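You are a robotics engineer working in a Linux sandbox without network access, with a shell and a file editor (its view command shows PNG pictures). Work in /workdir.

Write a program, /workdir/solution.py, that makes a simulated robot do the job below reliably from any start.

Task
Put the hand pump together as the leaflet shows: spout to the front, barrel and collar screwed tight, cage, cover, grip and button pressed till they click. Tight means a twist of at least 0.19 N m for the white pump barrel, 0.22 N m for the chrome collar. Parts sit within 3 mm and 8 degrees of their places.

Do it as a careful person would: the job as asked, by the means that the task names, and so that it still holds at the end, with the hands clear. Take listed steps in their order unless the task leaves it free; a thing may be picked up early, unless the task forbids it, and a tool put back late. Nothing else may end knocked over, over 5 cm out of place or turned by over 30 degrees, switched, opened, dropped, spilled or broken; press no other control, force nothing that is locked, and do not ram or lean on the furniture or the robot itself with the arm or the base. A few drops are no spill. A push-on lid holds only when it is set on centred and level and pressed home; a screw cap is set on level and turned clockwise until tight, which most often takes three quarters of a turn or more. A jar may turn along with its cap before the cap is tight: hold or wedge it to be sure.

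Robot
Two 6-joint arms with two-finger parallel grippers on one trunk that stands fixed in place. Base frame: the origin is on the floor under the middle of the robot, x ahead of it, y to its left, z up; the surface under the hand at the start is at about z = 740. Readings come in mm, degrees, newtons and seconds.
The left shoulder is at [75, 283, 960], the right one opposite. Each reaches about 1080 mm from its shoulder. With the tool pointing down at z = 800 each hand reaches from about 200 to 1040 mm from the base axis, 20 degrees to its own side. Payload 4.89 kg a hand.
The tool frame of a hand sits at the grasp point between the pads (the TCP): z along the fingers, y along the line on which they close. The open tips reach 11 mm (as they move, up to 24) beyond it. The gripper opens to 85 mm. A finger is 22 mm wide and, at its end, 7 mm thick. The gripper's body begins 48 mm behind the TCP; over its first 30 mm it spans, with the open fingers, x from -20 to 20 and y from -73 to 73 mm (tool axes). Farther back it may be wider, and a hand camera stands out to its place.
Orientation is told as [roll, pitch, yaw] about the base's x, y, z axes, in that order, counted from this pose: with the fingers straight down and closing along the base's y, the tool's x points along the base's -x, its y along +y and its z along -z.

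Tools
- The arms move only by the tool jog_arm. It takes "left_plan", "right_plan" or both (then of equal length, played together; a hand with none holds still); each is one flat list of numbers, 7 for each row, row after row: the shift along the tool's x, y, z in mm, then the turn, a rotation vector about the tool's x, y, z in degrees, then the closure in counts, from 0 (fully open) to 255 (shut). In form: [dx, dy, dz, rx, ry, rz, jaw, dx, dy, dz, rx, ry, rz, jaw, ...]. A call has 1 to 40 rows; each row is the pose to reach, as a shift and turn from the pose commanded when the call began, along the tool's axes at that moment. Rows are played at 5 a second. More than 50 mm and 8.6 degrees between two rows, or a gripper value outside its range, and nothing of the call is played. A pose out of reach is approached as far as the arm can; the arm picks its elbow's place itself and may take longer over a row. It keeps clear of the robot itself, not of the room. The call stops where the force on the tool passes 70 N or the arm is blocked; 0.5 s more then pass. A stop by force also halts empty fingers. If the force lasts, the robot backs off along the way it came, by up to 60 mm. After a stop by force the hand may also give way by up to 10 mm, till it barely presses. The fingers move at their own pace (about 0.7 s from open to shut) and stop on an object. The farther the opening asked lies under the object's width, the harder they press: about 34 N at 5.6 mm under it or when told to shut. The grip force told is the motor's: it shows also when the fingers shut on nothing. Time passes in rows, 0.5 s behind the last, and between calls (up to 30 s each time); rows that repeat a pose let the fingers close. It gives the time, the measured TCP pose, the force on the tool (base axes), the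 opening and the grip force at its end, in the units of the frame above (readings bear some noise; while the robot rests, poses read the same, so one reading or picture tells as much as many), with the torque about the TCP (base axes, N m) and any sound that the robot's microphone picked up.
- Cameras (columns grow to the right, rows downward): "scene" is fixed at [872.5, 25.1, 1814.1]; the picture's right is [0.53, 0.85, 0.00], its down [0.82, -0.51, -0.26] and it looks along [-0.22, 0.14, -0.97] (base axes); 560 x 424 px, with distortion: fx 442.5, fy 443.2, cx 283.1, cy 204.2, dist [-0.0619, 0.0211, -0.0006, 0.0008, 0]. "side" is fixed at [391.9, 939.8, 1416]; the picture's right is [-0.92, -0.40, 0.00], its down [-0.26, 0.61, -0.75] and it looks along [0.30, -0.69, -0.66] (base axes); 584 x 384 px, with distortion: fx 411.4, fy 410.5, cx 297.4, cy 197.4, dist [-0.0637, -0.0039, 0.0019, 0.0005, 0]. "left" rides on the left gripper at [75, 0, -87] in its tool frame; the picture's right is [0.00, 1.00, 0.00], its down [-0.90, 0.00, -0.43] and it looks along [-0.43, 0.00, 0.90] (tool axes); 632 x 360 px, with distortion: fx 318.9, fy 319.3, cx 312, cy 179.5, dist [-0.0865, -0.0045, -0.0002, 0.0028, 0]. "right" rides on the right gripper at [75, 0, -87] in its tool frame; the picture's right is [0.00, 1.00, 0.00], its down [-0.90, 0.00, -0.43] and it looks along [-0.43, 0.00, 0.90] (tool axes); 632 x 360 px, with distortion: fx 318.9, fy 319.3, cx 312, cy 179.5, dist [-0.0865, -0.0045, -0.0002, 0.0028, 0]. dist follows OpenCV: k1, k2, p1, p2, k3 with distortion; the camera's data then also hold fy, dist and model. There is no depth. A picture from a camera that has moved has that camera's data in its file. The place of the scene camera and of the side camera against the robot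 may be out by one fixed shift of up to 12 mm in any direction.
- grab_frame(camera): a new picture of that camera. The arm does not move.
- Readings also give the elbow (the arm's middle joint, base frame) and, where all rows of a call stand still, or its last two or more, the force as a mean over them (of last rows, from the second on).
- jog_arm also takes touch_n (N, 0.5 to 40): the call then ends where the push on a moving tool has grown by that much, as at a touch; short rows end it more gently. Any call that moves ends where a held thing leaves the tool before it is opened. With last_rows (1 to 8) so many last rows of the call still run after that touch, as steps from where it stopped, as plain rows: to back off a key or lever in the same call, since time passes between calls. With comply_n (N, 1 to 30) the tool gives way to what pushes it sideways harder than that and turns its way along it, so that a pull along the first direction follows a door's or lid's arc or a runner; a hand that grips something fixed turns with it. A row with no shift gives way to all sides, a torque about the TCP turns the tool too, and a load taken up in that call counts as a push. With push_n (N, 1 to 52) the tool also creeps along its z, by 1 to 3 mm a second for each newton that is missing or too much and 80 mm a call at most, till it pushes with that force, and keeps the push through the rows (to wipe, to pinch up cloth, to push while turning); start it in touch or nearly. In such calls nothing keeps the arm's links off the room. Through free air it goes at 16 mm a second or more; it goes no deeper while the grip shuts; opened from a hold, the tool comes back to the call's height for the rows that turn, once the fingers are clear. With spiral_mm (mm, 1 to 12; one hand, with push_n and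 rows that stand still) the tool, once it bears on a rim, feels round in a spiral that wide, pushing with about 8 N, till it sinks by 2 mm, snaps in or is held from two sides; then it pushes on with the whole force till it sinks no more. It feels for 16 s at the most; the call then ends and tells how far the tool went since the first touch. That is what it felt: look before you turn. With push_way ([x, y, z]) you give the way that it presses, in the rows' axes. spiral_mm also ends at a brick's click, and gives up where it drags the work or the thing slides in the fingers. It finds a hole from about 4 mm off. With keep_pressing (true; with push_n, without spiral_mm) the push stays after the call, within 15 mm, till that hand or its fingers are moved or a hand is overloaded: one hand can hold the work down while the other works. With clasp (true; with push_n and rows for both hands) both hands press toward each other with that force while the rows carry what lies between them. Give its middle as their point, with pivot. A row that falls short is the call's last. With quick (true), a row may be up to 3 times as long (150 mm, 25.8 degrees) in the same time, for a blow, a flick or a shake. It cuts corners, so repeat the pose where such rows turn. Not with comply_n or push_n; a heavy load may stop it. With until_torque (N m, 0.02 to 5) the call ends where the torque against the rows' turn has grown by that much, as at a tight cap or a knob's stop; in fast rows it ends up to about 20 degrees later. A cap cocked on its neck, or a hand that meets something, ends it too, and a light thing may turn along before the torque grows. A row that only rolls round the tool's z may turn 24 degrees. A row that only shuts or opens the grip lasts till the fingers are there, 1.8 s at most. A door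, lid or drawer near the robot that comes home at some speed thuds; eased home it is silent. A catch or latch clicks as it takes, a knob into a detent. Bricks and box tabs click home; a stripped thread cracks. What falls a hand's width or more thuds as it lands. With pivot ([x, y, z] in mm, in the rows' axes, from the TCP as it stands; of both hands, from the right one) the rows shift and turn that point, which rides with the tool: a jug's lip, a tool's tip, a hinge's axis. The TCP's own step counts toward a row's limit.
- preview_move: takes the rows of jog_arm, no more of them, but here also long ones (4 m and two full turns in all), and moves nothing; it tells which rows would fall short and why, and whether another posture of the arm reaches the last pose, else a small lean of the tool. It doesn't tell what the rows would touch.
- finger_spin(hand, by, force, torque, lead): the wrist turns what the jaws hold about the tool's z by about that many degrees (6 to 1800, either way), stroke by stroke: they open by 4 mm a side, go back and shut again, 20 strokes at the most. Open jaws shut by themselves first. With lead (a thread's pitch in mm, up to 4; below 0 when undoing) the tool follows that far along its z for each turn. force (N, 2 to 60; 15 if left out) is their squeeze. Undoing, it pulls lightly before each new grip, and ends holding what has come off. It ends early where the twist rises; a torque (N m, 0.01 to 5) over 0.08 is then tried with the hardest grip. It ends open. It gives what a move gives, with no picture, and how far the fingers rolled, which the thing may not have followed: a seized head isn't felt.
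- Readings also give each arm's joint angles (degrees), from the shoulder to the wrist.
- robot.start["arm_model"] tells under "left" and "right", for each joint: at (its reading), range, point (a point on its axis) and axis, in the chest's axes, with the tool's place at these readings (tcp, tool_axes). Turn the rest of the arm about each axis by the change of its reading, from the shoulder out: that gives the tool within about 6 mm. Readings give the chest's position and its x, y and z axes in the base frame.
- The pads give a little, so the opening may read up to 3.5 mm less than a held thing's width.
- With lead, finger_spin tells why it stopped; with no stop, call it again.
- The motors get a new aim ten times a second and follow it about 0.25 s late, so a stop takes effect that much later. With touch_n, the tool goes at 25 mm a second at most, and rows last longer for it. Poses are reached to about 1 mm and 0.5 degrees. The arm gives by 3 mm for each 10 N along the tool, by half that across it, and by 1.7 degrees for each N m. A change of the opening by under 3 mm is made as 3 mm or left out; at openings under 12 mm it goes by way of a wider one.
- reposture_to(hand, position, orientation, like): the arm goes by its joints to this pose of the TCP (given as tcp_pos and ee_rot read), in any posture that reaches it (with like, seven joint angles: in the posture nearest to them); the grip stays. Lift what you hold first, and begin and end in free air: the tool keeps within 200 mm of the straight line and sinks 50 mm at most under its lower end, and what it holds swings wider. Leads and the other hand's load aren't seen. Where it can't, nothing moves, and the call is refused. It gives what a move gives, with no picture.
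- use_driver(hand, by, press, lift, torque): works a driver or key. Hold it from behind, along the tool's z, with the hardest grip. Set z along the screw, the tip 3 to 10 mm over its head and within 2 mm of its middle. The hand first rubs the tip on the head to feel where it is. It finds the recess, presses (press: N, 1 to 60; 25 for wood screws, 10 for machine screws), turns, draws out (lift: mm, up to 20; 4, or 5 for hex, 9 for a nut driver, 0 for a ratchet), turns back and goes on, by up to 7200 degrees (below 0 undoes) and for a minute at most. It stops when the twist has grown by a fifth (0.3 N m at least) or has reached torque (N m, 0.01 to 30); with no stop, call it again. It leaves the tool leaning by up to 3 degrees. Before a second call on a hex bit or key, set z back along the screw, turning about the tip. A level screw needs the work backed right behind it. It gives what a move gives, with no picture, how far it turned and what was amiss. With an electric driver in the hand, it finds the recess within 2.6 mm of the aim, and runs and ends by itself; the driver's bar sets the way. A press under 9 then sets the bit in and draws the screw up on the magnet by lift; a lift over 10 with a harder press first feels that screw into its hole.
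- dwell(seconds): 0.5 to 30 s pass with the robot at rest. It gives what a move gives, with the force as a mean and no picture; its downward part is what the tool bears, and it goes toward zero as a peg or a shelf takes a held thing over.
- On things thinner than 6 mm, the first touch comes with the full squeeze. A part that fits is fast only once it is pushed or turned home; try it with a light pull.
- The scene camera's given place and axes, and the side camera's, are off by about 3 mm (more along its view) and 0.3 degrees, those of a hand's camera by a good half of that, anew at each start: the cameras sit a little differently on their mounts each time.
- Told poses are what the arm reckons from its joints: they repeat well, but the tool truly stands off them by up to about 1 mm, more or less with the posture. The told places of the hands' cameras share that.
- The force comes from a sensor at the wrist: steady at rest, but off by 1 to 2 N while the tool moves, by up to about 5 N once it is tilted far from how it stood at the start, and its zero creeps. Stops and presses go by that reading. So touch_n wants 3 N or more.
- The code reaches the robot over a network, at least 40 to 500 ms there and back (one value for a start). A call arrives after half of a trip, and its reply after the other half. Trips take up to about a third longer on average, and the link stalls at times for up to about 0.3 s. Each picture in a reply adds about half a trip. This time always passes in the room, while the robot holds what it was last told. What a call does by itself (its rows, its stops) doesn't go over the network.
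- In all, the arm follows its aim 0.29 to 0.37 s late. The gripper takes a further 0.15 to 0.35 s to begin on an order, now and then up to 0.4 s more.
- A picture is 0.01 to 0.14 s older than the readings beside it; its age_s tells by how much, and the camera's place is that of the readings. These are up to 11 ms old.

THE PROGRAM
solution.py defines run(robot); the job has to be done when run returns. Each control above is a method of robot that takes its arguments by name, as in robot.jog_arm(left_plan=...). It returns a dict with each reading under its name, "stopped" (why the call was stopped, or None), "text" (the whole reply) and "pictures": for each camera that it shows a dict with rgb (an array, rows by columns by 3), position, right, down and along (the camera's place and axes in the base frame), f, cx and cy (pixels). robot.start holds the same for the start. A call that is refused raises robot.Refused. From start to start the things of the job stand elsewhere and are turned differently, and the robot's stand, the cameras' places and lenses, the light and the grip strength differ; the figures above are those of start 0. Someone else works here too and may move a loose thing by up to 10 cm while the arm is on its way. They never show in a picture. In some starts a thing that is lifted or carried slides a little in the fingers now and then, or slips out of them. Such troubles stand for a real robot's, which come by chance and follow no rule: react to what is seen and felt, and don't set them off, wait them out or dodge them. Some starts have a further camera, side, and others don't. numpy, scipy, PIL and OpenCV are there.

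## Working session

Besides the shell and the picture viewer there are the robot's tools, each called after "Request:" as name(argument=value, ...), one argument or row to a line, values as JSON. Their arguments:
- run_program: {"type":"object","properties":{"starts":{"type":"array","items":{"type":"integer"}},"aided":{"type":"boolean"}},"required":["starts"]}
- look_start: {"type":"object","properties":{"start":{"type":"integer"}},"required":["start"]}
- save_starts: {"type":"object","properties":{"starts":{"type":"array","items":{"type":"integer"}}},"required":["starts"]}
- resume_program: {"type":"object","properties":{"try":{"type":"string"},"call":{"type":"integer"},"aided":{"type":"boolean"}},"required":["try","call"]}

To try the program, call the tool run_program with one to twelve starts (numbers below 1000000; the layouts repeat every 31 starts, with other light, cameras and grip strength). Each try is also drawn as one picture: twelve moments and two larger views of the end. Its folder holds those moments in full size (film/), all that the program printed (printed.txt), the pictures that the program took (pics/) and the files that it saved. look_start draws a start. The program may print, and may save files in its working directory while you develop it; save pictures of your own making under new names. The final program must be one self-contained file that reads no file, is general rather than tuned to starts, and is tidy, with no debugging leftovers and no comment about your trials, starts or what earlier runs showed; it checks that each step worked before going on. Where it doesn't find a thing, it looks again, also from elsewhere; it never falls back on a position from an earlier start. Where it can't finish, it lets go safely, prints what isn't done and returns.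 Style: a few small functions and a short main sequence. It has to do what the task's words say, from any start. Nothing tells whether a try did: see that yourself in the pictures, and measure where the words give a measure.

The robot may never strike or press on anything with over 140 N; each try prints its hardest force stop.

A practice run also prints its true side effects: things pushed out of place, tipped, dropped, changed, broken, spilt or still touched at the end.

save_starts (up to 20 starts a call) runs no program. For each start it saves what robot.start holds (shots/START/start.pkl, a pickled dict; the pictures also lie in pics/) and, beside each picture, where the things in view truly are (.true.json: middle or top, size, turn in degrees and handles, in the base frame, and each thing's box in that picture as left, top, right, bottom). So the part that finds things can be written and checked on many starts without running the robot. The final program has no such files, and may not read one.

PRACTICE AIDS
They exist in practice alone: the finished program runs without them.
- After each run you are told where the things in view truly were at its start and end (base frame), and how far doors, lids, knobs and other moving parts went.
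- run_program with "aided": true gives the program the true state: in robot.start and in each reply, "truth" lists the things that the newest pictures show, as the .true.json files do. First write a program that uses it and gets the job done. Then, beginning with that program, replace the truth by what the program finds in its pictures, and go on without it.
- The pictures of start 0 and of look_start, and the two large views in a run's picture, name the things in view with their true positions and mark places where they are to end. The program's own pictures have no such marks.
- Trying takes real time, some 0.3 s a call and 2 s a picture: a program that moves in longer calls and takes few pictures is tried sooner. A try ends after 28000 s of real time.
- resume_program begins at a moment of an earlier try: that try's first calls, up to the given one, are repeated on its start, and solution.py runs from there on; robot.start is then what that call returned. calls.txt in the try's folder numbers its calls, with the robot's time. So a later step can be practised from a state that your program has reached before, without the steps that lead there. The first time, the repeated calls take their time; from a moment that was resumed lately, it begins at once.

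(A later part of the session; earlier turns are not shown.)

```bash
cd /workdir; cat src/e_room.py src/b_models.py; cat dev/build.py dev/brief.sh
```

```text
# ---------------------------------------------------------------- the room

class Room:
    """What stands where."""

    def __init__(self):
        self.base = self.board = self.leaflet = self.table = self.tops = None
        self.fixtures, self.parts, self.fitted = [], {}, []
        self.false_leads, self.failed_grasps = [], []
        self.laid = {}  # the poses in which parts were set down
        self.catches = 0  # those heard to snap in, less those heard to pop out

    def furnish(self, views):
        """Finds the table and what stands on it besides the pump's parts."""
        board, others = find_boards(views)
        table, half = find_table(views)
        self.leaflet = find_leaflet(views)
        self.table = np.all(abs(into(table, level(AREA, TABLE))[..., :2]) < half + 2, -1)
        self.fixtures = [(Shape(box((half[0] + 5, half[0] + 200), (-900, 900), (0, 900))), table), (LEAFLET, self.leaflet)]
        for T, (x, y) in others:
            self.table &= ((AREA[..., 1] - T[1, 3]) * np.sign(board[1, 3] - T[1, 3]) > y + 3) | (abs(AREA[..., 0] - T[0, 3]) > x + 15)
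            self.fixtures.append((Shape(box((-x, x), (-y, y), (0, 8)), box((20 - x, x - 20), (20 - y, y - 20), (8, 55))), T))
        if self.base is None:
            self.base, board = calibrate([BASE, BOARD], [find_base(views, self.table), board], views, (4, 3, 2, 2))
        self.board = board
        self.fixtures += [(BOARD, board)] + [(shape, board @ pose(at)) for shape, at in NESTS]
        self.tops = 8 * sum(self.distance(level(AREA, TABLE + z), 1, PARTS) < 0 for z in (6, 14))

    def study(self, views):
        """Notes what stands where, from views of the whole table."""
        for view in views:
            view.label()
        self.furnish(views)
        views = [self.hide(view) for view in views]
        self.parts = {part: self.parts[part] for part in self.fitted}
        for count, least in ((3, 0.6), (6, 0)):
            self.parts.update(self.search([part for part in PARTS if part not in self.parts], views, self.table, count, least))

    def hide(self, view):
        """Leaves the leaflet and the pump out of a view's colours."""
        if self.base is not None:
            pump = [(NUT, self.base), (NECK, self.base)] + [(part.shape, self.parts[part]) for part in self.fitted]
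            for shape, T in [(LEAFLET, self.leaflet)] + pump:
                view.seen[view.cover(shape, T, 3)] = UNSEEN
        return view

    def distance(self, P, horizon, without=()):
        """How far points are from the nearest thing, up to a horizon."""
        flat = P.reshape(-1, 3)
        nearest, low, high = np.minimum(flat[:, 2] - TABLE, horizon), flat.min(0), flat.max(0)
        things = self.fixtures + [(BASE, self.base)] * (self.base is not None)
        for shape, T in things + [(part.shape, T) for part, T in self.parts.items() if part not in without]:
            corners = carry(T, shape.corners)
            least, most = corners.min(0) - horizon - 1, corners.max(0) + horizon + 1
            if np.all(least < high) and np.all(most > low):
                near = np.all((flat > least) & (flat < most), 1)
                nearest[near] = np.minimum(nearest[near], shape.distance(into(T, flat[near])))
        return nearest.reshape(P.shape[:-1])

    def search(self, parts, views, region, count, least=0.6):
        """The poses of those of the parts that the views show in a region, off the places of the others."""
        region = region & self.table
        for other, T in self.parts.items():
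            if other not in parts:
                region[region] = other.shape.distance(into(T, level(AREA[region], carry(T, other.shape.middle)[2]))) > 2
        rests = {lift: region & grown(self.tops == lift, 12) for lift in (0, 8, 16)}
        found = candidates(parts, views, rests, count) if parts and region.any() else []
        return assign([(score - self.doubt(part, T), part, T) for score, part, T in found], least)

    def doubt(self, part, T):
        """How much it speaks against a pose that a close look has failed to find the part there."""
        return 0.5 * sum(other is part and norm(carry(T, part.shape.middle) - place) < 20 for other, place in self.false_leads)

    def around(self, part, radius):
        return norm(AREA - carry(self.parts[part], part.coloured.middle)[:2]) < radius

    def inspect(self, part, views):
        """Whether close views show a part about where it was; notes its pose if so."""
        lifts = np.unique(self.tops[self.around(part, part.shape.radius + 4)])
        guesses = [self.parts[part], *self.search([part], views, self.around(part, 25), 2).values()]
        score, T = max((examine(part, T, views, lifts) for T in guesses), key=lambda option: option[0])
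        twin = {BUSH: BUTTON, BUTTON: BUSH}.get(part)
        if twin in self.loose() and examine(twin, T, views, lifts)[0] > max(score, 0.3):
            self.parts[part], self.parts[twin] = self.parts[twin], T
            return False
        if score > 0.25:
            self.parts[part] = right_way(part, T, views, self.laid.get(part, T)[:3, 2])
        else:
            self.false_leads.append((part, carry(self.parts[part], part.shape.middle)))
        return score > 0.25

    def review(self, views):
        """Follows loose parts that the views show to have left their places, and tells the tall ones among them."""
        strays = []
        for part in self.loose():
            T, tall, bare = self.parts[part], self.crown(part) > TABLE + 70, bareness(part, self.parts[part], views)
            if bare > (0.4 if tall else 0.92):
                U = self.search([part], views, self.around(part, 125), 3, 1.5).get(part, T)
                if bare > 0.6 or norm(U[:3, 3] - T[:3, 3]) > 20:
                    self.parts[part] = U
                    strays += [part] * bool(tall)
        return strays

    def loose(self):
        return [part for part in self.parts if part not in self.fitted]

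    def crown(self, part):
        return carry(self.parts[part], part.shape.corners)[:, 2].max()

    def skyline(self, xy):
        """How high the loose parts stand that are near some places, or may have been moved there since they were seen."""
        return np.max([self.crown(part) * (norm(xy - self.parts[part][:2, 3]) < 180) for part in self.loose()] + [0 * xy[:, 0]], 0)

    def top(self, T):
        """The height over the table of the lowest top round a place."""
        return self.tops[norm(AREA - T[:2, 3]) < 40].min(initial=8)

    def home(self, part):
        """The pose of a part in the finished pump."""
        T = shifted(self.base, part.seat * UP)
        if part in (VALVE, COVER):
            T[:2, 3] = carry(self.parts[SPOUT], [SPOUT_SEAT, 0, 0])[:2]
        return T @ pose([0, 0, 0], about("z", 180.3 * (part is SPOUT)))

    def standoff(self, part):
        """How high a part stands over its place on the pump; infinite if it is elsewhere."""
        off = self.parts.get(part, np.eye(4))[:3, 3] - self.home(part)[:3, 3]
        return off[2] if norm(off[:2]) < 12 and off[2] > -10 else np.inf

    def threaded(self, part):
        return part.screws and self.standoff(part) < part.proud

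    def latched(self, part):
        """Whether all the catches up to that of a part are in."""
        return self.catches >= sum(other.clicks for other in PARTS[:PARTS.index(part) + 1])

    def drop(self, part):
        """Notes that a part has fallen onto the table from where it was."""
        self.laid.pop(part, None)
        self.parts[part] = rested(part, carry(self.parts[part], part.shape.middle)[:2], np.eye(3), 0)

    def entry(self, part):
        """The height of the top of the pump over which a part has to go."""
        home = self.home(part)
        under = [other for other in self.fitted if norm(self.parts[other][:2, 3] - home[:2, 3]) < 10]
        return max([self.parts[other][2, 3] + other.shape.height for other in under] + [home[2, 3] + 8])

    def crowded(self, xy):
        """Whether the finished pump would leave the hand no room over some places."""
        spout = self.home(SPOUT)
        return SPOUT.shape.distance(into(spout, level(xy, spout[2, 3] + 10))) < 58

    def spots(self, part, arms):
        """Free level places that the arms reach, for setting a part down, best first."""
        taken = np.any([self.distance(level(AREA, TABLE + self.tops + z), 1, [part]) < 0.9 for z in (2, 12, 24)], 0)
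        free = np.maximum(*[depth(self.table & ~taken & (self.tops == lift)) for lift in (0, 8)])
        worth = np.minimum(free - 0.6 * part.shape.radius, 45) - 1e3 * (free < 0.6 * part.shape.radius + 8)
        across = (AREA[..., 1] > self.base[1, 3]) != (self.parts[part][1, 3] > self.base[1, 3])
        worth -= 1e3 * grown(self.crowded(AREA), 10) + norm(AREA - self.parts[part][:2, 3]) / 20 + 2 * len(self.fitted) * across
        for arm in arms:
            worth -= np.abs(norm(AREA - arm.pan[:2]) - 680) ** 2 / 1200 + 1e3 * (norm(AREA - arm.pan[:2]) > 880)
        worth += np.minimum(self.distance(level(AREA, TABLE + 90), 90, [part]), 90) / 4
        found = peaks(worth, level(AREA, TABLE + self.tops), 8)
        return np.reshape([spot for score, spot in found if score > -500], (-1, 3))


# ---------------------------------------------------------------- the things of the job

BOARD_COLOUR, WOOD, GREY, BLUE, GREEN, YELLOW, ORANGE, RED, UNSEEN = range(9)
HUES = np.array([(0, 0), (0.5, -0.33), (0.24, 0.02), (-0.1, 0.5), (-0.3, -0.4), (0.33, -0.75), (0.8, -0.55), (1.0, -0.05)])


ANY, BLACK, MATT, WHITE, CHROME = (-3, 3), (-3, -0.55), (-0.5, 0.25), (0.0, 3), (-0.5, 3)
SPOUT_SEAT, GASKET_WALL = 55.0, 24.3


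@dataclasses.dataclass(eq=False)
class Part:
    """A pump part. Its frame has the origin at its foot and z up, as it sits in the pump."""

    name: str
    colour: int
    shade: tuple  # how light it is beside the board (natural logarithm, least and most)
    shape: Shape
    width: float  # the opening of the fingers that hold it
    hold: tuple  # lowest and highest z of the stretch that they may take
    tips: float  # z of their tips while it is fitted
    seat: float  # height of its foot over the table when it is home
    proud: float  # how much higher it may stand when it is let go
    straddle: float = 0  # the opening of the fingers that push it home
    top: float = 0  # z at which they push, if that is not its very top
    screws: bool = False
    clicks: bool = False

    def __post_init__(self):
        self.coloured = Shape(self.shape.bodies[0]) if self.colour == ORANGE else self.shape
        self.thin = self.shape.height < 6
        self.top = self.top or np.ceil(self.shape.height)


BALL = Part("ball", BLUE, ANY, Shape(Sphere(7.9)), 16, (7, 9), 4.3, 61, 2.5, top=15.5)
CAGE = Part("cage", YELLOW, ANY, Shape(Tube(10.1, 13.1, 0, 19), Tube(0, 13.1, 19, 21.3)), 26, (1, 22), 6, 60, 3, top=21.6, clicks=True)
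BARREL = Part("barrel", GREY, WHITE, Shape(Tube(14.5, 20, 0, 40), Tube(14.5, 27, 40, 45), Tube(14.5, 20, 45, 90)),
              39.5, (47, 90), 62, 50, 8, straddle=26, screws=True)
GASKET = Part("gasket", GREY, BLACK, Shape(Tube(20.8, 27.5, 0, 4)), 7, (0, 4), 0.4, 95, 48, straddle=46)
SPOUT = Part("spout", GREY, CHROME, Shape(Tube(22, 28, 0, 28), Tube(5, 7.5, 28, 36, SPOUT_SEAT), Tube(0, 6, 0, 12, 88),
                                          Hull([(x, i * y, z) for x, y in ((23.5, 16), (96, 9)) for i in (-1, 1) for z in (12, 28)])),
             56, (0, 28), 10, 99, 3, straddle=44, top=28)
PLUNGER = Part("plunger", ORANGE, ANY, Shape(Tube(0, 13.3, 0, 10), Tube(0, 6, 10, 98)), 12, (30, 98), 72, 82, 3)
BUSH = Part("bush", GREY, MATT, Shape(Tube(6.6, 14.2, 0, 6.8), Tube(6.6, 18.5, 6.8, 15.6)), 36.7, (6.5, 16), 8.8, 133, 9, straddle=16)
SEAL = Part("seal", RED, ANY, Shape(Tube(6.5, 12.5, 0, 5)), 25, (0, 5), 0.4, 149, 6, straddle=15)
COLLAR = Part("collar", GREY, CHROME, Shape(Tube(20.5, 24, 0, 28), Tube(6.8, 24, 28, 34)),
              48, (0, 34), 14, 127, 8.5, straddle=20, screws=True)
VALVE = Part("valve", GREEN, ANY, Shape(Tube(0, 4.3, 0, 7), Tube(0, 6.5, 7, 16.1), Tube(0, 5.1, 16.1, 17.6)), 13, (7, 17), 9.5, 127, 7)
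COVER = Part("cover", GREY, CHROME, Shape(Tube(9, 11.9, 0, 19), Tube(0, 11.8, 19, 21.6), Tube(0, 10.5, 21.6, 23)),
             24, (0, 23), 9, 127, 7, clicks=True)
GRIP = Part("grip", GREY, BLACK, Shape(Tube(6.3, 23.3, 0, 12), Tube(0, 23.3, 12, 15), Tube(16.5, 23.3, 15, 20)),
            46.5, (0, 20), 5, 168, 9, top=14, clicks=True)
BUTTON = Part("button", GREY, MATT, Shape(Tube(0, 15.7, 0, 13.6)), 32, (0, 14), 7, 182.2, 7, clicks=True)
PARTS = (BALL, CAGE, BARREL, GASKET, SPOUT, PLUNGER, BUSH, SEAL, COLLAR, VALVE, COVER, GRIP, BUTTON)
DRUMS = (CAGE, COLLAR, COVER, GRIP, BUTTON)  # these have the same outline either way up

BLOCK = Shape(box((-42, 42), (-60, 60), (0, 20)))
NECK = Shape(Tube(0, 20, 40, 50), Tube(0, 14, 50, 60), Tube(6.2, 9, 60, 64))
NUT = Shape(Hull([(23.1 * np.cos(a), 23.1 * np.sin(a), z) for a in np.arange(6) * np.pi / 3 for z in (20, 40)]),
            box((-6, 6), (-41, -20), (26, 38)))
BASE = Shape(*BLOCK.bodies, *NUT.bodies, *NECK.bodies)

BOARD = Shape(box((-150, 150), (-125, 125), (0, 8)))
NESTS = [(Shape(Tube(inner, outer, 8, top)), np.array([x, y, 0])) for x, y, inner, outer, top in
         ((-105, -80, 4.5, 8, 16), (-105, 80, 4.5, 8, 16), (-35, 80, 14, 17.5, 16), (100, -80, 13.5, 17.5, 20))]
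NESTS += [(Shape(box(xs, (y - 2.5, y + 2.5), (8, 16))), np.zeros(3)) for xs, ys in
          (((-50, -20), (-9, 9)), ((20, 50), (-13, 2.5)), ((70, 130), (45, 85))) for y in ys]
LEAFLET = Shape(Hull([(x, y, z) for x, z in ((0, 0), (0, 4), (187, 265), (193, 261), (193, 0)) for y in (-210, 210)]))


def tip_reach(width):
    """How far the finger tips stand beyond the TCP."""
    return np.sqrt(57.5 ** 2 - (width / 2 - 5.5) ** 2) - 33.2


def fingers(width):
    """The fingers and their links in the tool frame."""
    pad = [(11, 0, 0), (11, 7.5, 0), (11, 0, 38), (11, 7.5, 38)]
    back = [(8, 7, 6), (8, 10.5, 14), (8, 7, 38), (8, 13, 38)]
    link = [(19.5, 1, 39), (19.5, 12, 39), (14, 29, 46), (14, 31, 55), (19.5, 31, 90),
            (19.5, 7 - width / 2, 90), (14, 68 - width / 2, 97)]
    return Shape(*[Hull([(i * x, side * (width / 2 + y), tip_reach(width) - behind) for x, y, behind in piece for i in (-1, 1)])
                   for piece in (pad, back, link) for side in (-1, 1)])
import sys,glob,pickle,base64,zlib
s=''.join(open(f).read() for f in sorted(glob.glob('/workdir/src/*.py')))
for extra in sys.argv[1:]:
    if '@' in extra:   # try@call : resume state
        t,n=extra.split('@'); d=pickle.load(open(f'/workdir/runs/{t}/rec.pkl','rb'))['snaps'][int(n)]
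        s+='\nRESUME=%r\n'%base64.b64encode(zlib.compress(pickle.dumps((int(n),d)))).decode()
    else: s+='\n\n'+(open(f'/workdir/dev/{extra}.py').read() if '=' not in extra else extra+'\n')
open('/workdir/solution.py','w').write(s); compile(s,'solution.py','exec'); print(len(s.split('\n')),'lines')
#!/bin/sh
# brief.sh RUNPREFIX : key lines
for d in runs/$1*; do echo "== $d"; grep -E 'TROUBLE|REVIEW|REFUSED|Traceback|Error|survey found|spout yaw|END' $d/log.txt | cut -c1-170; echo "   pushed:" $(grep PUSHED $d/log.txt | awk '{printf "%s:%s%s ", $4,$5,($7=="True"?"c":"")}'); done
```

```bash
cd /workdir; python3 dev/build.py debug
```

```text
1890 lines
```

Request:
run_program(
  starts=[2044,2034,2036],
)

```text
start 2044: the program ran to its end; ended at 1486 s after 623 calls; force stops 0; side effects: none; picture: runs/058_start2044/film.png
truly, at the start (base frame, mm): blue valve ball middle [673.0, 143.0, 748.0], turned -21.0 degrees; black gasket middle [973.0, -175.0, 747.0], turned 103.0 degrees; chrome spout middle [760.0, 413.0, 758.0], turned -95.0 degrees; green outlet valve middle [964.0, 20.0, 757.0], turned -122.0 degrees; orange plunger middle [940.0, -70.0, 797.0], turned -72.0 degrees; grey guide bush middle [909.0, 109.0, 748.0], turned -159.0 degrees; red rod seal middle [733.0, -217.0, 747.0], turned 71.0 degrees; yellow ball cage middle [706.0, -81.0, 759.0], turned -93.0 degrees; white pump barrel middle [780.0, 249.0, 767.0], turned 140.0 degrees; chrome valve cover middle [780.0, -140.0, 759.0], turned -156.0 degrees; chrome collar middle [862.0, -31.0, 765.0], turned -108.0 degrees; black ribbed grip middle [654.0, 311.0, 750.0], turned 109.0 degrees; grey grip button middle [867.0, -96.0, 761.0], turned -151.0 degrees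; hand pump leaflet middle [938.0, 370.0, 873.0], turned -90.0 degrees; small draining board middle [810.0, -87.0, 750.0], turned -93.0 degrees
truly, at the end (base frame, mm): blue valve ball middle [794.0, 130.0, 809.0], turned -9.0 degrees; black gasket middle [793.0, 130.0, 837.0], turned 109.0 degrees; chrome spout middle [760.0, 130.0, 857.0], turned -90.0 degrees; green outlet valve middle [739.0, 130.0, 876.0], turned -118.0 degrees; orange plunger middle [794.0, 130.0, 871.0], turned -63.0 degrees; grey guide bush middle [794.0, 130.0, 881.0], turned -96.0 degrees; red rod seal middle [794.0, 130.0, 892.0], turned -159.0 degrees; yellow ball cage middle [794.0, 130.0, 811.0], turned -69.0 degrees; white pump barrel middle [794.0, 130.0, 835.0], turned 169.0 degrees; chrome valve cover middle [739.0, 130.0, 879.0], turned -120.0 degrees; chrome collar middle [794.0, 130.0, 884.0], turned -114.0 degrees; black ribbed grip middle [794.0, 130.0, 918.0], turned 110.0 degrees; grey grip button middle [794.0, 130.0, 929.0], turned -98.0 degrees; red outlet valve middle [679.0, 695.0, 758.0], turned -90.0 degrees; white hose elbow middle [739.0, 650.0, 769.0], turned -90.0 degrees; blue inlet valve middle [679.0, 750.0, 758.0], turned -90.0 degrees
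The barrel is tight at 0.60 N m.
The collar is tight at 0.49 N m.
The pump is put together.

start 2034: the program ran to its end; ended at 1324 s after 556 calls; force stops 0; side effects: none; picture: runs/058_start2034/film.png
truly, at the start (base frame, mm): blue valve ball middle [832.0, 150.0, 748.0], turned -52.0 degrees; black gasket middle [705.0, 174.0, 742.0], turned -14.0 degrees; chrome spout middle [687.0, 540.0, 758.0], turned 106.0 degrees; green outlet valve middle [994.0, -121.0, 749.0], turned -113.0 degrees; orange plunger middle [812.0, -155.0, 789.0], turned 156.0 degrees; grey guide bush middle [814.0, -83.0, 756.0], turned 27.0 degrees; red rod seal middle [891.0, -137.0, 748.0], turned 121.0 degrees; yellow ball cage middle [689.0, -5.0, 759.0], turned -90.0 degrees; white pump barrel middle [776.0, 382.0, 785.0], turned -60.0 degrees; chrome valve cover middle [742.0, -66.0, 759.0], turned -99.0 degrees; chrome collar middle [813.0, 82.0, 765.0], turned -67.0 degrees; black ribbed grip middle [670.0, 399.0, 750.0], turned -53.0 degrees; grey grip button middle [829.0, -10.0, 763.0], turned -90.0 degrees
truly, at the end (base frame, mm): black gasket middle [794.0, 231.0, 837.0], turned -16.0 degrees; chrome spout middle [760.0, 230.0, 857.0], turned -90.0 degrees; orange plunger middle [795.0, 230.0, 871.0], turned 177.0 degrees; grey guide bush middle [794.0, 230.0, 881.0], turned 55.0 degrees; yellow ball cage middle [794.0, 230.0, 811.0], turned -72.0 degrees; white pump barrel middle [794.0, 230.0, 835.0], turned -65.0 degrees; chrome valve cover middle [738.0, 230.0, 879.0], turned -80.0 degrees; chrome collar middle [794.0, 230.0, 884.0], turned -61.0 degrees; black ribbed grip middle [795.0, 230.0, 918.0], turned -59.0 degrees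; grey grip button middle [795.0, 230.0, 929.0], turned -72.0 degrees; white hose elbow middle [739.0, 750.0, 769.0], turned -90.0 degrees; red outlet valve middle [679.0, 795.0, 758.0], turned -90.0 degrees
The barrel is tight at 0.56 N m.
The collar is tight at 0.67 N m.
The pump is put together.

start 2036: the program ran to its end; ended at 1496 s after 580 calls; force stops 0; side effects: none; picture: runs/058_start2036/film.png
truly, at the start (base frame, mm): blue valve ball middle [639.0, 135.0, 748.0], turned 47.0 degrees; black gasket middle [892.0, 157.0, 742.0], turned 115.0 degrees; chrome spout middle [675.0, 559.0, 758.0], turned 76.0 degrees; green outlet valve middle [573.0, 187.0, 749.0], turned -83.0 degrees; orange plunger middle [946.0, 85.0, 789.0], turned 163.0 degrees; grey guide bush middle [683.0, 228.0, 748.0], turned -58.0 degrees; red rod seal middle [827.0, 184.0, 742.0], turned 76.0 degrees; yellow ball cage middle [652.0, 2.0, 759.0], turned -122.0 degrees; white pump barrel middle [718.0, 425.0, 767.0], turned -141.0 degrees; chrome valve cover middle [720.0, -52.0, 759.0], turned 7.0 degrees; chrome collar middle [773.0, 94.0, 765.0], turned 149.0 degrees; black ribbed grip middle [593.0, 443.0, 750.0], turned -94.0 degrees; grey grip button middle [784.0, 25.0, 755.0], turned -127.0 degrees; hand pump leaflet middle [892.0, 479.0, 873.0], turned -90.0 degrees; small draining board middle [744.0, -5.0, 750.0], turned -90.0 degrees
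truly, at the end (base frame, mm): blue valve ball middle [744.0, 230.0, 809.0], turned 134.0 degrees; black gasket middle [744.0, 230.0, 837.0], turned 104.0 degrees; chrome spout middle [710.0, 230.0, 857.0], turned -90.0 degrees; green outlet valve middle [688.0, 230.0, 876.0], turned -66.0 degrees; orange plunger middle [744.0, 230.0, 871.0], turned 164.0 degrees; grey guide bush middle [744.0, 230.0, 881.0], turned -49.0 degrees; red rod seal middle [744.0, 230.0, 892.0], turned 60.0 degrees; yellow ball cage middle [744.0, 230.0, 811.0], turned -92.0 degrees; white pump barrel middle [744.0, 230.0, 835.0], turned -28.0 degrees; chrome valve cover middle [689.0, 230.0, 879.0], turned 27.0 degrees; chrome collar middle [744.0, 230.0, 884.0], turned 149.0 degrees; black ribbed grip middle [744.0, 230.0, 918.0], turned -142.0 degrees; grey grip button middle [744.0, 230.0, 929.0], turned -105.0 degrees; white hose elbow middle [689.0, 749.0, 769.0], turned -90.0 degrees; red outlet valve middle [629.0, 795.0, 758.0], turned -90.0 degrees; green pressure sensor middle [754.0, 760.0, 762.0], turned -90.0 degrees
the barrel slipped out of the fingers
The barrel is tight at 0.54 N m.
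The collar is tight at 0.52 N m.
the grip slipped out of the fingers
The pump is put together.
```

```bash
cd /workdir; cp dev/final_056.py solution.py; cat > dev/align.py <<'E'
import sys,re,difflib
def calls(d):
    L=[l.split() for l in open(f'/workdir/runs/{d}/calls.txt')]
    t=[0]+[float(l[1]) for l in L]
    return [(int(l[0]),l[3],t[i+1]-t[i],t[i+1]) for i,l in enumerate(L)]
a,b=calls(sys.argv[1]),calls(sys.argv[2])
log={}
for l in open(f'/workdir/runs/{sys.argv[2]}/log.txt'):
    m=re.match(r'\[(\d+) \d+s\] (.*)',l)
    if m and not m[2].startswith('     .'): log.setdefault(int(m[1]),[]).append(m[2][:50])
def groups(c):
    g=[];cur=[]
    for x in c:
        cur.append(x)
        if x[1]!='jog_arm': g.append(cur);cur=[]
    return g+[cur]
A,B=groups(a),groups(b)
key=lambda g:(len(g),g[-1][1])
for tag,i1,i2,j1,j2 in difflib.SequenceMatcher(None,[key(g) for g in A],[key(g) for g in B],autojunk=False).get_opcodes():
    if tag=='equal': continue
    print('---',tag)
    for g in A[i1:i2]: print(' A',g[0][0],'-',g[-1][0],' '.join('%.1f'%x[2] for x in g))
    for g in B[j1:j2]: print(' B',g[0][0],'-',g[-1][0],' '.join('%.1f'%x[2] for x in g),[s for x in g for s in log.get(x[0],[]) if re.match('====|seat |PUSHED|tight|pick|set_',s)])
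E
python3 dev/align.py 057_start2044 058_start2044
```

```text
--- replace
 A 173 - 181 1.3 4.2 3.1 1.6 0.9 1.3 1.4 4.0 0.1
 B 173 - 182 1.4 4.1 3.2 1.7 1.0 0.9 1.3 1.3 4.1 0.1 ['==== INSTALL gasket last jog_arm']
--- replace
 A 197 - 204 1.6 1.6 1.3 1.3 1.3 4.2 4.8 0.1
 B 198 - 204 1.5 1.8 1.3 1.3 4.6 4.4 0.1 []
--- replace
 A 340 - 348 1.3 2.4 1.1 1.3 1.0 0.9 1.5 4.7 0.1
 B 340 - 347 1.3 2.3 1.1 1.4 0.9 1.5 4.7 0.1 ['set_down right [628.  18. 740.] tilt 0']
--- replace
 A 443 - 444 2.7 0.1
 B 442 - 444 5.4 3.3 0.1 ['tighten collar']
--- replace
 A 522 - 539 1.4 1.5 1.6 1.3 1.9 1.1 2.0 1.8 1.3 1.3 1.2 2.2 2.3 1.1 1.8 1.1 2.8 0.1
 B 522 - 543 1.5 2.0 1.3 1.9 1.1 1.5 1.6 1.3 1.8 1.2 2.4 1.3 1.4 1.3 1.2 1.9 2.4 1.1 1.8 1.1 2.8 0.1 ['PUSHED cover 0.3 clicked True', '==== INSTALL grip last jog_arm']
--- replace
 A 554 - 570 1.4 2.4 1.3 1.3 1.4 1.1 2.2 2.3 1.1 1.9 1.4 2.3 1.1 1.9 1.1 3.1 0.1
 B 558 - 573 1.5 2.4 1.3 1.3 2.0 1.1 2.3 2.3 1.1 1.8 2.4 1.1 1.9 1.1 3.1 0.1 ['PUSHED grip 0.3 clicked True', '==== INSTALL button last jog_arm']
--- replace
 A 607 - 619 1.5 2.0 1.3 1.3 1.4 1.1 1.9 2.4 1.1 1.9 1.1 3.3 1.4
 B 610 - 623 1.4 2.2 1.3 1.3 1.4 1.1 1.8 1.4 2.3 1.1 1.9 1.1 3.3 1.4 ['PUSHED button 0.3 clicked True']
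```

```bash
cd /workdir; grep -E '^\[(52[0-9]|53[0-9]|54[0-3]|55[8-9]|56[0-9]|57[0-3]) ' runs/058_start2044/log.txt | cut -c1-260; grep -h -E "push_n" runs/05[58]*/log.txt | grep -o "push_n': [0-9]*" | sort | uniq -c; grep -h -E "passed|overload|70 N|force on the tool" runs/0[45]*/log.txt | cut -c1-250 | head -20
```

```text
[520 1278s]      . jog l 25  [732.8 130.2 940.5] [0.2 0.  0.1] F [ 0.6 -0.3 -0.6] w 24.1 35.8 tz 0.01 
[521 1278s]   hold cover at [739.7 130.3 919.3] tilt 0.2 changed [0. 0. 0. 0. 0. 0.]
[522 1279s]      . jog l 3  [732.9 130.1 923.2] [0.2 0.  0.1] F [0.1 0.1 0.7] w 24.1 35.1 tz 0.01 
[523 1281s]      . jog l 9 {'touch_n': 5} [733.  129.6 907.2] [0.2 0.  0.1] F [0.2 0.4 1. ] w 24.1 35.8 tz 0.02 stopped in row 7 (left hand): the force on the tool changed by as much as was asked; the commanded pose now li
[524 1282s]      . jog l 5 {'touch_n': 5} [732.9 129.6 907. ] [0.2 0.  0.1] F [0.7 0.  0.7] w 24.1 34.8 tz 0.04 stopped in row 3 (left hand): the force on the tool changed by as much as was asked; the commanded pose now li
[525 1284s]      . jog l 5 {'touch_n': 15} [732.8 130.  925.7] [0.2 0.  0.1] F [ 0.3 -0.1 -0.1] w 24.1 36.0 tz 0.0 
[526 1285s]      . jog l 2  [734.2 130.3 922.6] [0.2 0.  0.1] F [ 0.1 -0.1  0.1] w 24.1 35.2 tz 0.02 
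[527 1287s]      . jog l 9 {'touch_n': 5} [734.5 130.2 914.9] [ 0.2 -0.1  0.1] F [ 0.4  0.  -0.2] w 24.1 35.8 tz 0.0 stopped in row 5 (left hand): the force on the tool changed by as much as was asked; the commanded pose now li
[528 1288s]      . jog l 7 {'touch_n': 5} [734.  130.  907.1] [0.2 0.  0.1] F [0.2 0.2 1.4] w 24.1 36.4 tz 0.02 stopped in row 5 (left hand): the force on the tool changed by as much as was asked; the commanded pose now li
[529 1290s]      . jog l 5 {'touch_n': 5} [733.8 129.9 907. ] [0.2 0.  0.1] F [0.2 0.1 1. ] w 24.1 36.4 tz 0.03 stopped in row 3 (left hand): the force on the tool changed by as much as was asked; the commanded pose now li
[530 1292s]      . jog l 5 {'touch_n': 15} [733.6 130.2 925.5] [0.2 0.  0.1] F [ 0.4  0.3 -0.3] w 24.1 35.9 tz 0.0 
[531 1293s]      . jog l 2  [731.5 130.  922.5] [0.2 0.  0.1] F [0.7 0.1 0.1] w 24.1 35.9 tz 0.01 
[532 1295s]      . jog l 9 {'touch_n': 5} [731.4 129.8 900.9] [ 0.2 -0.1  0.1] F [0.3 0.3 2. ] w 24.1 36.1 tz 0.02 stopped in row 9 (left hand): the force on the tool changed by as much as was asked; the commanded pose now li
[532 1295s] seated cover [-0.6 -0.1  1.2]
[533 1296s]      . jog l 1  [731.4 129.8 900.9] [ 0.2 -0.1  0.1] F [0.5 0.  0.7] w 32.0 0.0 tz 0.02 
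[534 1298s]      . jog l 3  [730.7 130.3 940.7] [ 0.2 -0.1  0.1] F [ 0.6 -0.3  0.4] w 32.0 0.0 tz 0.0 
[535 1299s]      . jog l 3  [739.  130.8 937.7] [-0.2  0.2  0.1] F [ 0.4 -0.3  0.2] w 0.0 37.0 tz 0.01 
[536 1300s]      . jog l 2  [738.9 129.8 926. ] [-0.2  0.1  0.1] F [0.7 0.1 0.6] w 0.0 36.9 tz 0.01 
[537 1302s]      . jog l 6 {'touch_n': 7} [739.3 129.6 915.3] [-0.2  0.1  0.1] F [0.6 0.1 2.1] w 0.0 35.7 tz 0.02 stopped in row 6 (left hand): the force on the tool changed by as much as was asked; the commanded pose now li
[538 1305s]      . jog l 8 {'push_n': 22} [738.9 130.  913.8] [-0.3 -0.1  0.1] F [-3.4  1.5 22.6] w 0.0 36.8 tz 0.01  heard: snap
[539 1306s]      . jog l 2  [738.9 130.  921.1] [-0.2  0.2  0.1] F [ 1.   0.  -0.1] w 0.0 36.5 tz 0.0 
[540 1308s]      . jog l 5 {'touch_n': 7} [739.  130.  914.3] [ 0.2 -0.1  0.1] F [ 0.5 -0.3  1.8] w 0.0 35.6 tz 0.02 stopped in row 5 (left hand): the force on the tool changed by as much as was asked; the commanded pose now li
[541 1309s]      . jog l 2  [738.9 130.  937.8] [ 0.2 -0.1  0.1] F [ 0.8 -0.1 -0.2] w 0.0 37.3 tz 0.0 
[541 1309s] PUSHED cover 0.3 clicked True
[541 1309s] ==== INSTALL grip last jog_arm
[542 1312s]      . jog l 10  [653.9 311.3 820. ] [ 0.  -0.4 14.8] F [0.6 0.2 0.7] w 85.1 0.0 tz 0.02 
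[558 1347s]      . jog l 3  [793.5 130.5 951.7] [-0.1  0.   0. ] F [0.3 0.3 0.8] w 46.9 34.8 tz 0.01 
[559 1349s]      . jog l 8 {'touch_n': 5} [793.8 130.6 935.6] [0.  0.  0.5] F [0.5 0.1 1.8] w 46.9 34.7 tz 0.01 stopped in row 8 (left hand): the force on the tool changed by as much as was asked; the commanded pose now li
[559 1349s] seated grip [0.2 0.3 1.4]
[560 1351s]      . jog l 1  [793.8 130.6 935.6] [-0.1  0.   0.5] F [0.7 0.1 0.8] w 54.8 0.1 tz 0.01 
[561 1352s]      . jog l 3  [793.7 130.4 975.9] [-0.1  0.   0.5] F [ 0.2  0.1 -0.3] w 54.8 0.1 tz 0.0 
[562 1354s]      . jog l 3  [793.4 130.6 969.5] [-0.1  0.1  0. ] F [0.7 0.4 1.2] w 0.0 33.0 tz 0.0 
[563 1355s]      . jog l 2  [793.2 129.6 958.2] [0.  0.1 0. ] F [0.6 0.1 1. ] w 0.0 33.2 tz 0.01 
[564 1357s]      . jog l 7 {'touch_n': 7} [793.9 130.4 947.5] [0.  0.1 0. ] F [0.4 0.2 1.9] w 0.0 35.9 tz 0.01 stopped in row 7 (left hand): the force on the tool changed by as much as was asked; the commanded pose now li
[565 1360s]      . jog l 8 {'push_n': 22} [794.3 130.2 947. ] [-0.2 -0.4  0. ] F [ 0.3  0.1 22.2] w 0.0 35.8 tz 0.01 
[566 1361s]      . jog l 2  [793.1 130.1 953.6] [-0.1  0.1  0. ] F [0.5 0.2 0. ] w 0.0 33.3 tz 0.0 
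[567 1363s]      . jog l 5 {'touch_n': 7} [793.8 129.9 947.4] [0.  0.1 0. ] F [ 0.3 -0.2  2.4] w 0.0 35.9 tz 0.04 stopped in row 5 (left hand): the force on the tool changed by as much as was asked; the commanded pose now li
[568 1365s]      . jog l 8 {'push_n': 36} [793.5 130.  946. ] [ 0.  -0.4  0. ] F [-5.7  2.2 35.5] w 0.0 35.8 tz 0.02  heard: snap
[569 1366s]      . jog l 2  [793.3 129.9 952.7] [0.1 0.  0. ] F [ 0.6 -0.2  0.3] w 0.0 32.8 tz 0.01 
[570 1368s]      . jog l 5 {'touch_n': 7} [794.2 130.5 946.3] [0.1 0.  0. ] F [ 0.1 -0.2  2. ] w 0.0 35.3 tz 0.01 stopped in row 5 (left hand): the force on the tool changed by as much as was asked; the commanded pose now li
[571 1369s]      . jog l 2  [793.8 130.7 969.8] [0.1 0.  0. ] F [0.8 0.1 0.2] w 0.0 32.9 tz -0.01 
[571 1369s] PUSHED grip 0.3 clicked True
[571 1369s] ==== INSTALL button last jog_arm
[572 1372s]      . jog l 11  [854.5 -88.2 829.1] [ -3.6 -11.5 -14.7] F [ 0.3 -0.1  0.3] w 84.8 0.0 tz 0.01 
     18 push_n': 22
      7 push_n': 36
[65 150s]      . jog l 5 {'touch_n': 4} [736.3 513.8 764.7] [-0.1  0.2  7.8] F [-1.1  0.1  1.2] w 19.6 8.4 stopped in row 5 (left hand): the force on the tool changed by as much as was asked; the commanded pose now li
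[85 196s]      . jog l 7 {'touch_n': 5} [744.4 279.8 829.4] [ 0.  -0.1  0.2] F [-0.5 -0.1  0.7] w 16.1 30.5 stopped in row 7 (left hand): the force on the tool changed by as much as was asked; the commanded pose now li
[90 204s]      . jog l 6 {'touch_n': 7} [744.3 279.2 840.8] [ 0.   0.  -0.3] F [0.7 0.2 0.8] w 0.0 31.8 stopped in row 6 (left hand): the force on the tool changed by as much as was asked; the commanded pose now li
[108 244s]      . jog l 9 {'touch_n': 5} [744.3 279.4 831.1] [-0.1  0.   0.1] F [0.3 0.4 0.2] w 26.0 32.5 stopped in row 9 (left hand): the force on the tool changed by as much as was asked; the commanded pose now li
[113 251s]      . jog l 6 {'touch_n': 7} [744.  279.3 847.6] [-0.1  0.   0.1] F [-0.7 -0.1  1.7] w 0.0 31.8 stopped in row 6 (left hand): the force on the tool changed by as much as was asked; the commanded pose now li
[114 252s]      . jog l 3 {'touch_n': 7} [744.1 279.3 847.6] [-0.1  0.   0.1] F [-0.1 -0.2  2. ] w 0.0 32.2 stopped in row 3 (left hand): the force on the tool changed by as much as was asked; the commanded pose now li
[117 257s]      . jog l 3 {'touch_n': 7} [743.9 279.6 846.3] [ 0.1  0.  -0.1] F [1.  0.2 1.5] w 0.0 31.9 stopped in row 3 (left hand): the force on the tool changed by as much as was asked; the commanded pose now li
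[135 298s]      . jog l 13 {'touch_n': 5} [744.  279.5 881.3] [ 0.2  0.1 -0.2] F [ 0.4 -0.3  0.4] w 39.6 29.3 stopped in row 11 (left hand): the force on the tool changed by as much as was asked; the commanded pose now l
[140 376s]      . jog l 13 {'touch_n': 7} [743.9 280.  904.9] [ 0.   0.1 -0.1] F [ 0.3 -0.2  1. ] w 25.5 0.0 stopped in row 13 (left hand): the force on the tool changed by as much as was asked; the commanded pose now l
[171 449s]      . jog l 6 {'touch_n': 4} [862.7 261.5 767. ] [ -0.2  20.  -60.2] F [-0.8  0.3  0.6] w 18.4 0.0 stopped in row 6 (left hand): the force on the tool changed by as much as was asked; the commanded pose now li
[177 459s]      . jog l 6 {'touch_n': 5} [746.4 300.2 907.9] [ 7.6 20.   2.5] F [-1.3  0.9  0.4] w 6.4 41.3 stopped in row 6 (left hand): the force on the tool changed by as much as was asked; the commanded pose now li
[190 488s]      . jog l 17 {'touch_n': 7} [744.4 279.1 861.3] [-0.1  0.   0.1] F [ 0.2 -0.4  2. ] w 46.0 0.3 stopped in row 17 (left hand): the force on the tool changed by as much as was asked; the commanded pose now l
[208 530s]      . jog l 16 {'touch_n': 5} [743.5 279.2 868.8] [-0.1 -0.2 30.7] F [ 1.1 -0.4  0.4] w 55.9 33.2 stopped in row 16 (left hand): the force on the tool changed by as much as was asked; the commanded pose now l
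[213 540s]      . jog l 16 {'touch_n': 7} [743.8 279.7 889.4] [0.  0.  0.1] F [0.2 0.6 1.1] w 43.9 0.4 stopped in row 16 (left hand): the force on the tool changed by as much as was asked; the commanded pose now l
[231 585s]      . jog l 21 {'touch_n': 5} [744.8 279.2 918.5] [ 0.1  0.1 -0.2] F [0.  0.4 0.8] w 12.0 29.1 stopped in row 21 (left hand): the force on the tool changed by as much as was asked; the commanded pose now l
[236 592s]      . jog l 6 {'touch_n': 7} [744.9 278.9 944.4] [ 0.   0.  -0.1] F [0.4 0.  0.7] w 0.0 33.2 stopped in row 6 (left hand): the force on the tool changed by as much as was asked; the commanded pose now li
[254 638s]      . jog l 5 {'touch_n': 4} [639.3  66.7 774.3] [  0.3 -37.4 -31.4] F [1.  0.2 1.5] w 36.1 28.7 stopped in row 5 (left hand): the force on the tool changed by as much as was asked; the commanded pose now li
[273 681s]      . jog l 18 {'touch_n': 5} [744.4 279.2 905. ] [-0.1 -0.1 -0.2] F [-0.2  0.3  0.9] w 36.8 36.5 stopped in row 18 (left hand): the force on the tool changed by as much as was asked; the commanded pose now l
[278 691s]      . jog l 17 {'touch_n': 7} [744.5 280.  914. ] [ 0.4  0.1 -0.2] F [-0.3 -0.3  0.4] w 16.1 0.0 stopped in row 17 (left hand): the force on the tool changed by as much as was asked; the commanded pose now l
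[296 729s]      . jog l 13 {'touch_n': 5} [744.4 279.7 942.9] [-0.3 -0.1 -0.1] F [ 0.4 -0.2 -0.4] w 23.9 26.0 stopped in row 5 (left hand): the force on the tool changed by as much as was asked; the commanded pose now li
```

```bash
cd /workdir; cat > dev/probe.py <<'E'
def run(robot):
    r = robot.start
    print(r.get("stopped"), [r[k] for k in ("t", "left_tcp_pos", "left_ee_rot", "left_contact_force", "left_grip_width", "right_tcp_pos", "right_contact_force")])
E
cp dev/probe.py solution.py; awk '{d=$2-p; p=$2; if ($4=="finger_spin" || d>5.5) print $1,$2,$4,d}' runs/057_start2044/calls.txt; sed -n 425,446p runs/057_start2044/calls.txt; grep -E '^\[(42[5-9]|43[0-9]|44[0-6]) ' runs/058_start2044/log.txt | cut -c1-220
```

```text
23 44.8 jog_arm 16.8
35 69.4 jog_arm 6.3
48 97.0 jog_arm 6
69 134.9 jog_arm 14.7
100 201.2 jog_arm 6.6
132 269.8 jog_arm 15.9
139 282.7 jog_arm 5.7
152 315.3 jog_arm 9.4
163 400.2 finger_spin 69.5
172 433.5 finger_spin 16.9
187 472.6 jog_arm 9.4
210 526.3 jog_arm 7.4
243 596.1 jog_arm 6.7
250 609.3 jog_arm 5.9
263 635.0 jog_arm 5.6
274 661.4 jog_arm 9.2
288 689.7 jog_arm 6.1
307 725.2 jog_arm 5.8
312 737.2 jog_arm 7.6
337 793.7 jog_arm 9
361 846.3 jog_arm 6
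369 861.0 jog_arm 6
388 903.8 jog_arm 9.5
395 920.1 jog_arm 9.1
409 950.4 jog_arm 6.8
420 1037.1 finger_spin 69.2
447 1110.0 finger_spin 17.4
464 1143.8 jog_arm 5.9
469 1159.3 jog_arm 9.8
489 1198.8 jog_arm 6.4
513 1246.2 jog_arm 7.5
520 1259.5 jog_arm 5.9
545 1307.5 jog_arm 7.2
552 1320.8 jog_arm 5.9
576 1372.3 jog_arm 11
598 1422.4 jog_arm 6.6
605 1435.8 jog_arm 5.6
425 1049.3 s jog_arm
426 1050.8 s jog_arm
427 1052.4 s jog_arm
428 1052.5 s grab_frame
429 1057.4 s jog_arm
430 1057.5 s grab_frame
431 1060.2 s jog_arm
432 1060.2 s grab_frame
433 1065.4 s jog_arm
434 1069.3 s jog_arm
435 1070.6 s jog_arm
436 1071.8 s jog_arm
437 1073.1 s jog_arm
438 1074.4 s jog_arm
439 1076.4 s jog_arm
440 1076.5 s grab_frame
441 1081.4 s jog_arm
442 1081.5 s grab_frame
443 1084.2 s jog_arm
444 1084.3 s grab_frame
445 1089.4 s jog_arm
446 1092.6 s jog_arm
[425 1054s]      . jog l 4  [793.  130.4 993.1] [-0.2 -0.1  0. ] F [ 0.3  0.1 -0.5] w 30.0 0.1 tz -0.01 
[425 1054s] PUSHED collar 1.0 clicked False
[426 1056s]      . jog l 4  [738.4 129.9 944.7] [ 0.2 -0.2  0. ] F [0.4 0.1 0.4] w 84.8 0.1 tz -0.01 
[428 1061s]      . jog l 20  [738.3 129.8 944.5] [   0.2   -0.1 -134.7] F [0.7 0.  0.2] w 84.8 0.1 tz -0.01 
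[430 1063s]      . jog l 9  [700.6 146.1 931.5] [  35.6   -4.9 -106.4] F [ 0.2 -1.3  0.6] w 84.8 0.1 tz 0.1 
[431 1063s] spout yaw -2.8 seat [738.5 131.8 838.9] None
[432 1069s]      . jog l 17  [711.9 132.9 927. ] [ 0.2  0.1 -2.6] F [ 0.5 -0.1  0. ] w 34.3 0.1 tz -0.02 
[433 1073s]      . jog l 16 {'touch_n': 5} [711.4 133.2 877.1] [ 0.2  0.1 -2.6] F [0.5 0.2 0.8] w 34.3 0.1 tz 0.0 
[434 1074s]      . jog l 1  [711.4 133.3 877.2] [ 0.2  0.1 -2.6] F [0.4 0.1 0.8] w 23.8 22.4 tz 0.01 
[435 1075s]      . jog l 2  [711.6 129.7 877.5] [-0.2  0.   0.5] F [-0.7  0.4  1.3] w 23.8 22.6 tz 0.01 
[436 1077s]      . jog l 1  [711.6 129.8 877.5] [-0.2  0.   0.5] F [0.3 0.2 0.4] w 33.7 0.1 tz 0.0 
[437 1078s]      . jog l 3  [711.4 129.6 927. ] [-0.2  0.   0.5] F [ 0.8 -0.1 -0.5] w 33.7 0.1 tz -0.02 
[438 1080s]      . jog l 3  [737.9 132.1 945.1] [-0.1  0.  -0.1] F [ 0.7  0.1 -0.2] w 84.8 0.0 tz -0.02 
[440 1085s]      . jog l 18  [738.5 131.8 944.8] [  0.2   0.  119.9] F [ 0.5 -0.2  0.3] w 84.8 0.1 tz -0.01 
[442 1090s]      . jog l 22  [738.3 131.6 944.4] [  0.3   0.  -49.9] F [ 0.7 -0.1  0.1] w 84.8 0.0 tz 0.0 
[443 1093s]      . jog l 13  [738.5 131.8 944.5] [   0.2    0.  -134.9] F [ 0.3 -0.3  0.2] w 84.8 0.1 tz -0.03 
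[444 1093s] spout yaw -0.2 seat [738.8 129.7 838.7] None
[444 1093s] tighten collar
[445 1100s]      . jog l 24  [793.4 130.5 952.4] [0.  0.2 0.1] F [0.6 0.2 0.5] w 64.7 0.1 tz -0.01 
[446 1103s]      . jog l 9 {'touch_n': 5} [793.7 130.6 902.5] [0.  0.2 0.1] F [0.7 0.1 0.3] w 64.7 0.1 tz 0.01 
```

Request:
resume_program(
  try="057_start2044",
  call=310,
)

```text
start 2044: the program ran to its end; ended at 730 s after 0 calls; force stops 0; side effects: none; picture: runs/059_start2044/film.png
truly, at the start (base frame, mm): blue valve ball middle [673.0, 143.0, 748.0], turned -21.0 degrees; black gasket middle [973.0, -175.0, 747.0], turned 103.0 degrees; chrome spout middle [760.0, 413.0, 758.0], turned -95.0 degrees; green outlet valve middle [964.0, 20.0, 757.0], turned -122.0 degrees; orange plunger middle [940.0, -70.0, 797.0], turned -72.0 degrees; grey guide bush middle [909.0, 109.0, 748.0], turned -159.0 degrees; red rod seal middle [733.0, -217.0, 747.0], turned 71.0 degrees; yellow ball cage middle [706.0, -81.0, 759.0], turned -93.0 degrees; white pump barrel middle [780.0, 249.0, 767.0], turned 140.0 degrees; chrome valve cover middle [780.0, -140.0, 759.0], turned -156.0 degrees; chrome collar middle [862.0, -31.0, 765.0], turned -108.0 degrees; black ribbed grip middle [654.0, 311.0, 750.0], turned 109.0 degrees; grey grip button middle [867.0, -96.0, 761.0], turned -151.0 degrees; hand pump leaflet middle [938.0, 370.0, 873.0], turned -90.0 degrees; small draining board middle [810.0, -87.0, 750.0], turned -93.0 degrees
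truly, at the end (base frame, mm): blue valve ball middle [794.0, 130.0, 809.0], turned -6.0 degrees; black gasket middle [793.0, 130.0, 837.0], turned 113.0 degrees; chrome spout middle [759.0, 130.0, 857.0], turned -90.0 degrees; green outlet valve middle [965.0, 18.0, 757.0], turned -122.0 degrees; orange plunger middle [794.0, 131.0, 871.0], turned -55.0 degrees; grey guide bush middle [909.0, 109.0, 748.0], turned -159.0 degrees; red rod seal middle [734.0, -218.0, 747.0], turned 70.0 degrees; yellow ball cage middle [794.0, 130.0, 811.0], turned -69.0 degrees; white pump barrel middle [794.0, 130.0, 835.0], turned 169.0 degrees; chrome valve cover middle [782.0, -141.0, 759.0], turned -156.0 degrees; chrome collar middle [863.0, -32.0, 765.0], turned -108.0 degrees; black ribbed grip middle [654.0, 311.0, 750.0], turned 109.0 degrees; grey grip button middle [870.0, -98.0, 760.0], turned -151.0 degrees; small draining board middle [812.0, -88.0, 750.0], turned -93.0 degrees; hand pump leaflet middle [938.0, 370.0, 873.0], turned -90.0 degrees
None [729.5, [880.3, 118.5, 886.1], [4.4, 11.2, -179.6], [0.5, -0.7, -0.3], 85.1, [519.2, -539.3, 1060.6], [0.0, -0.2, 0.8]]
```

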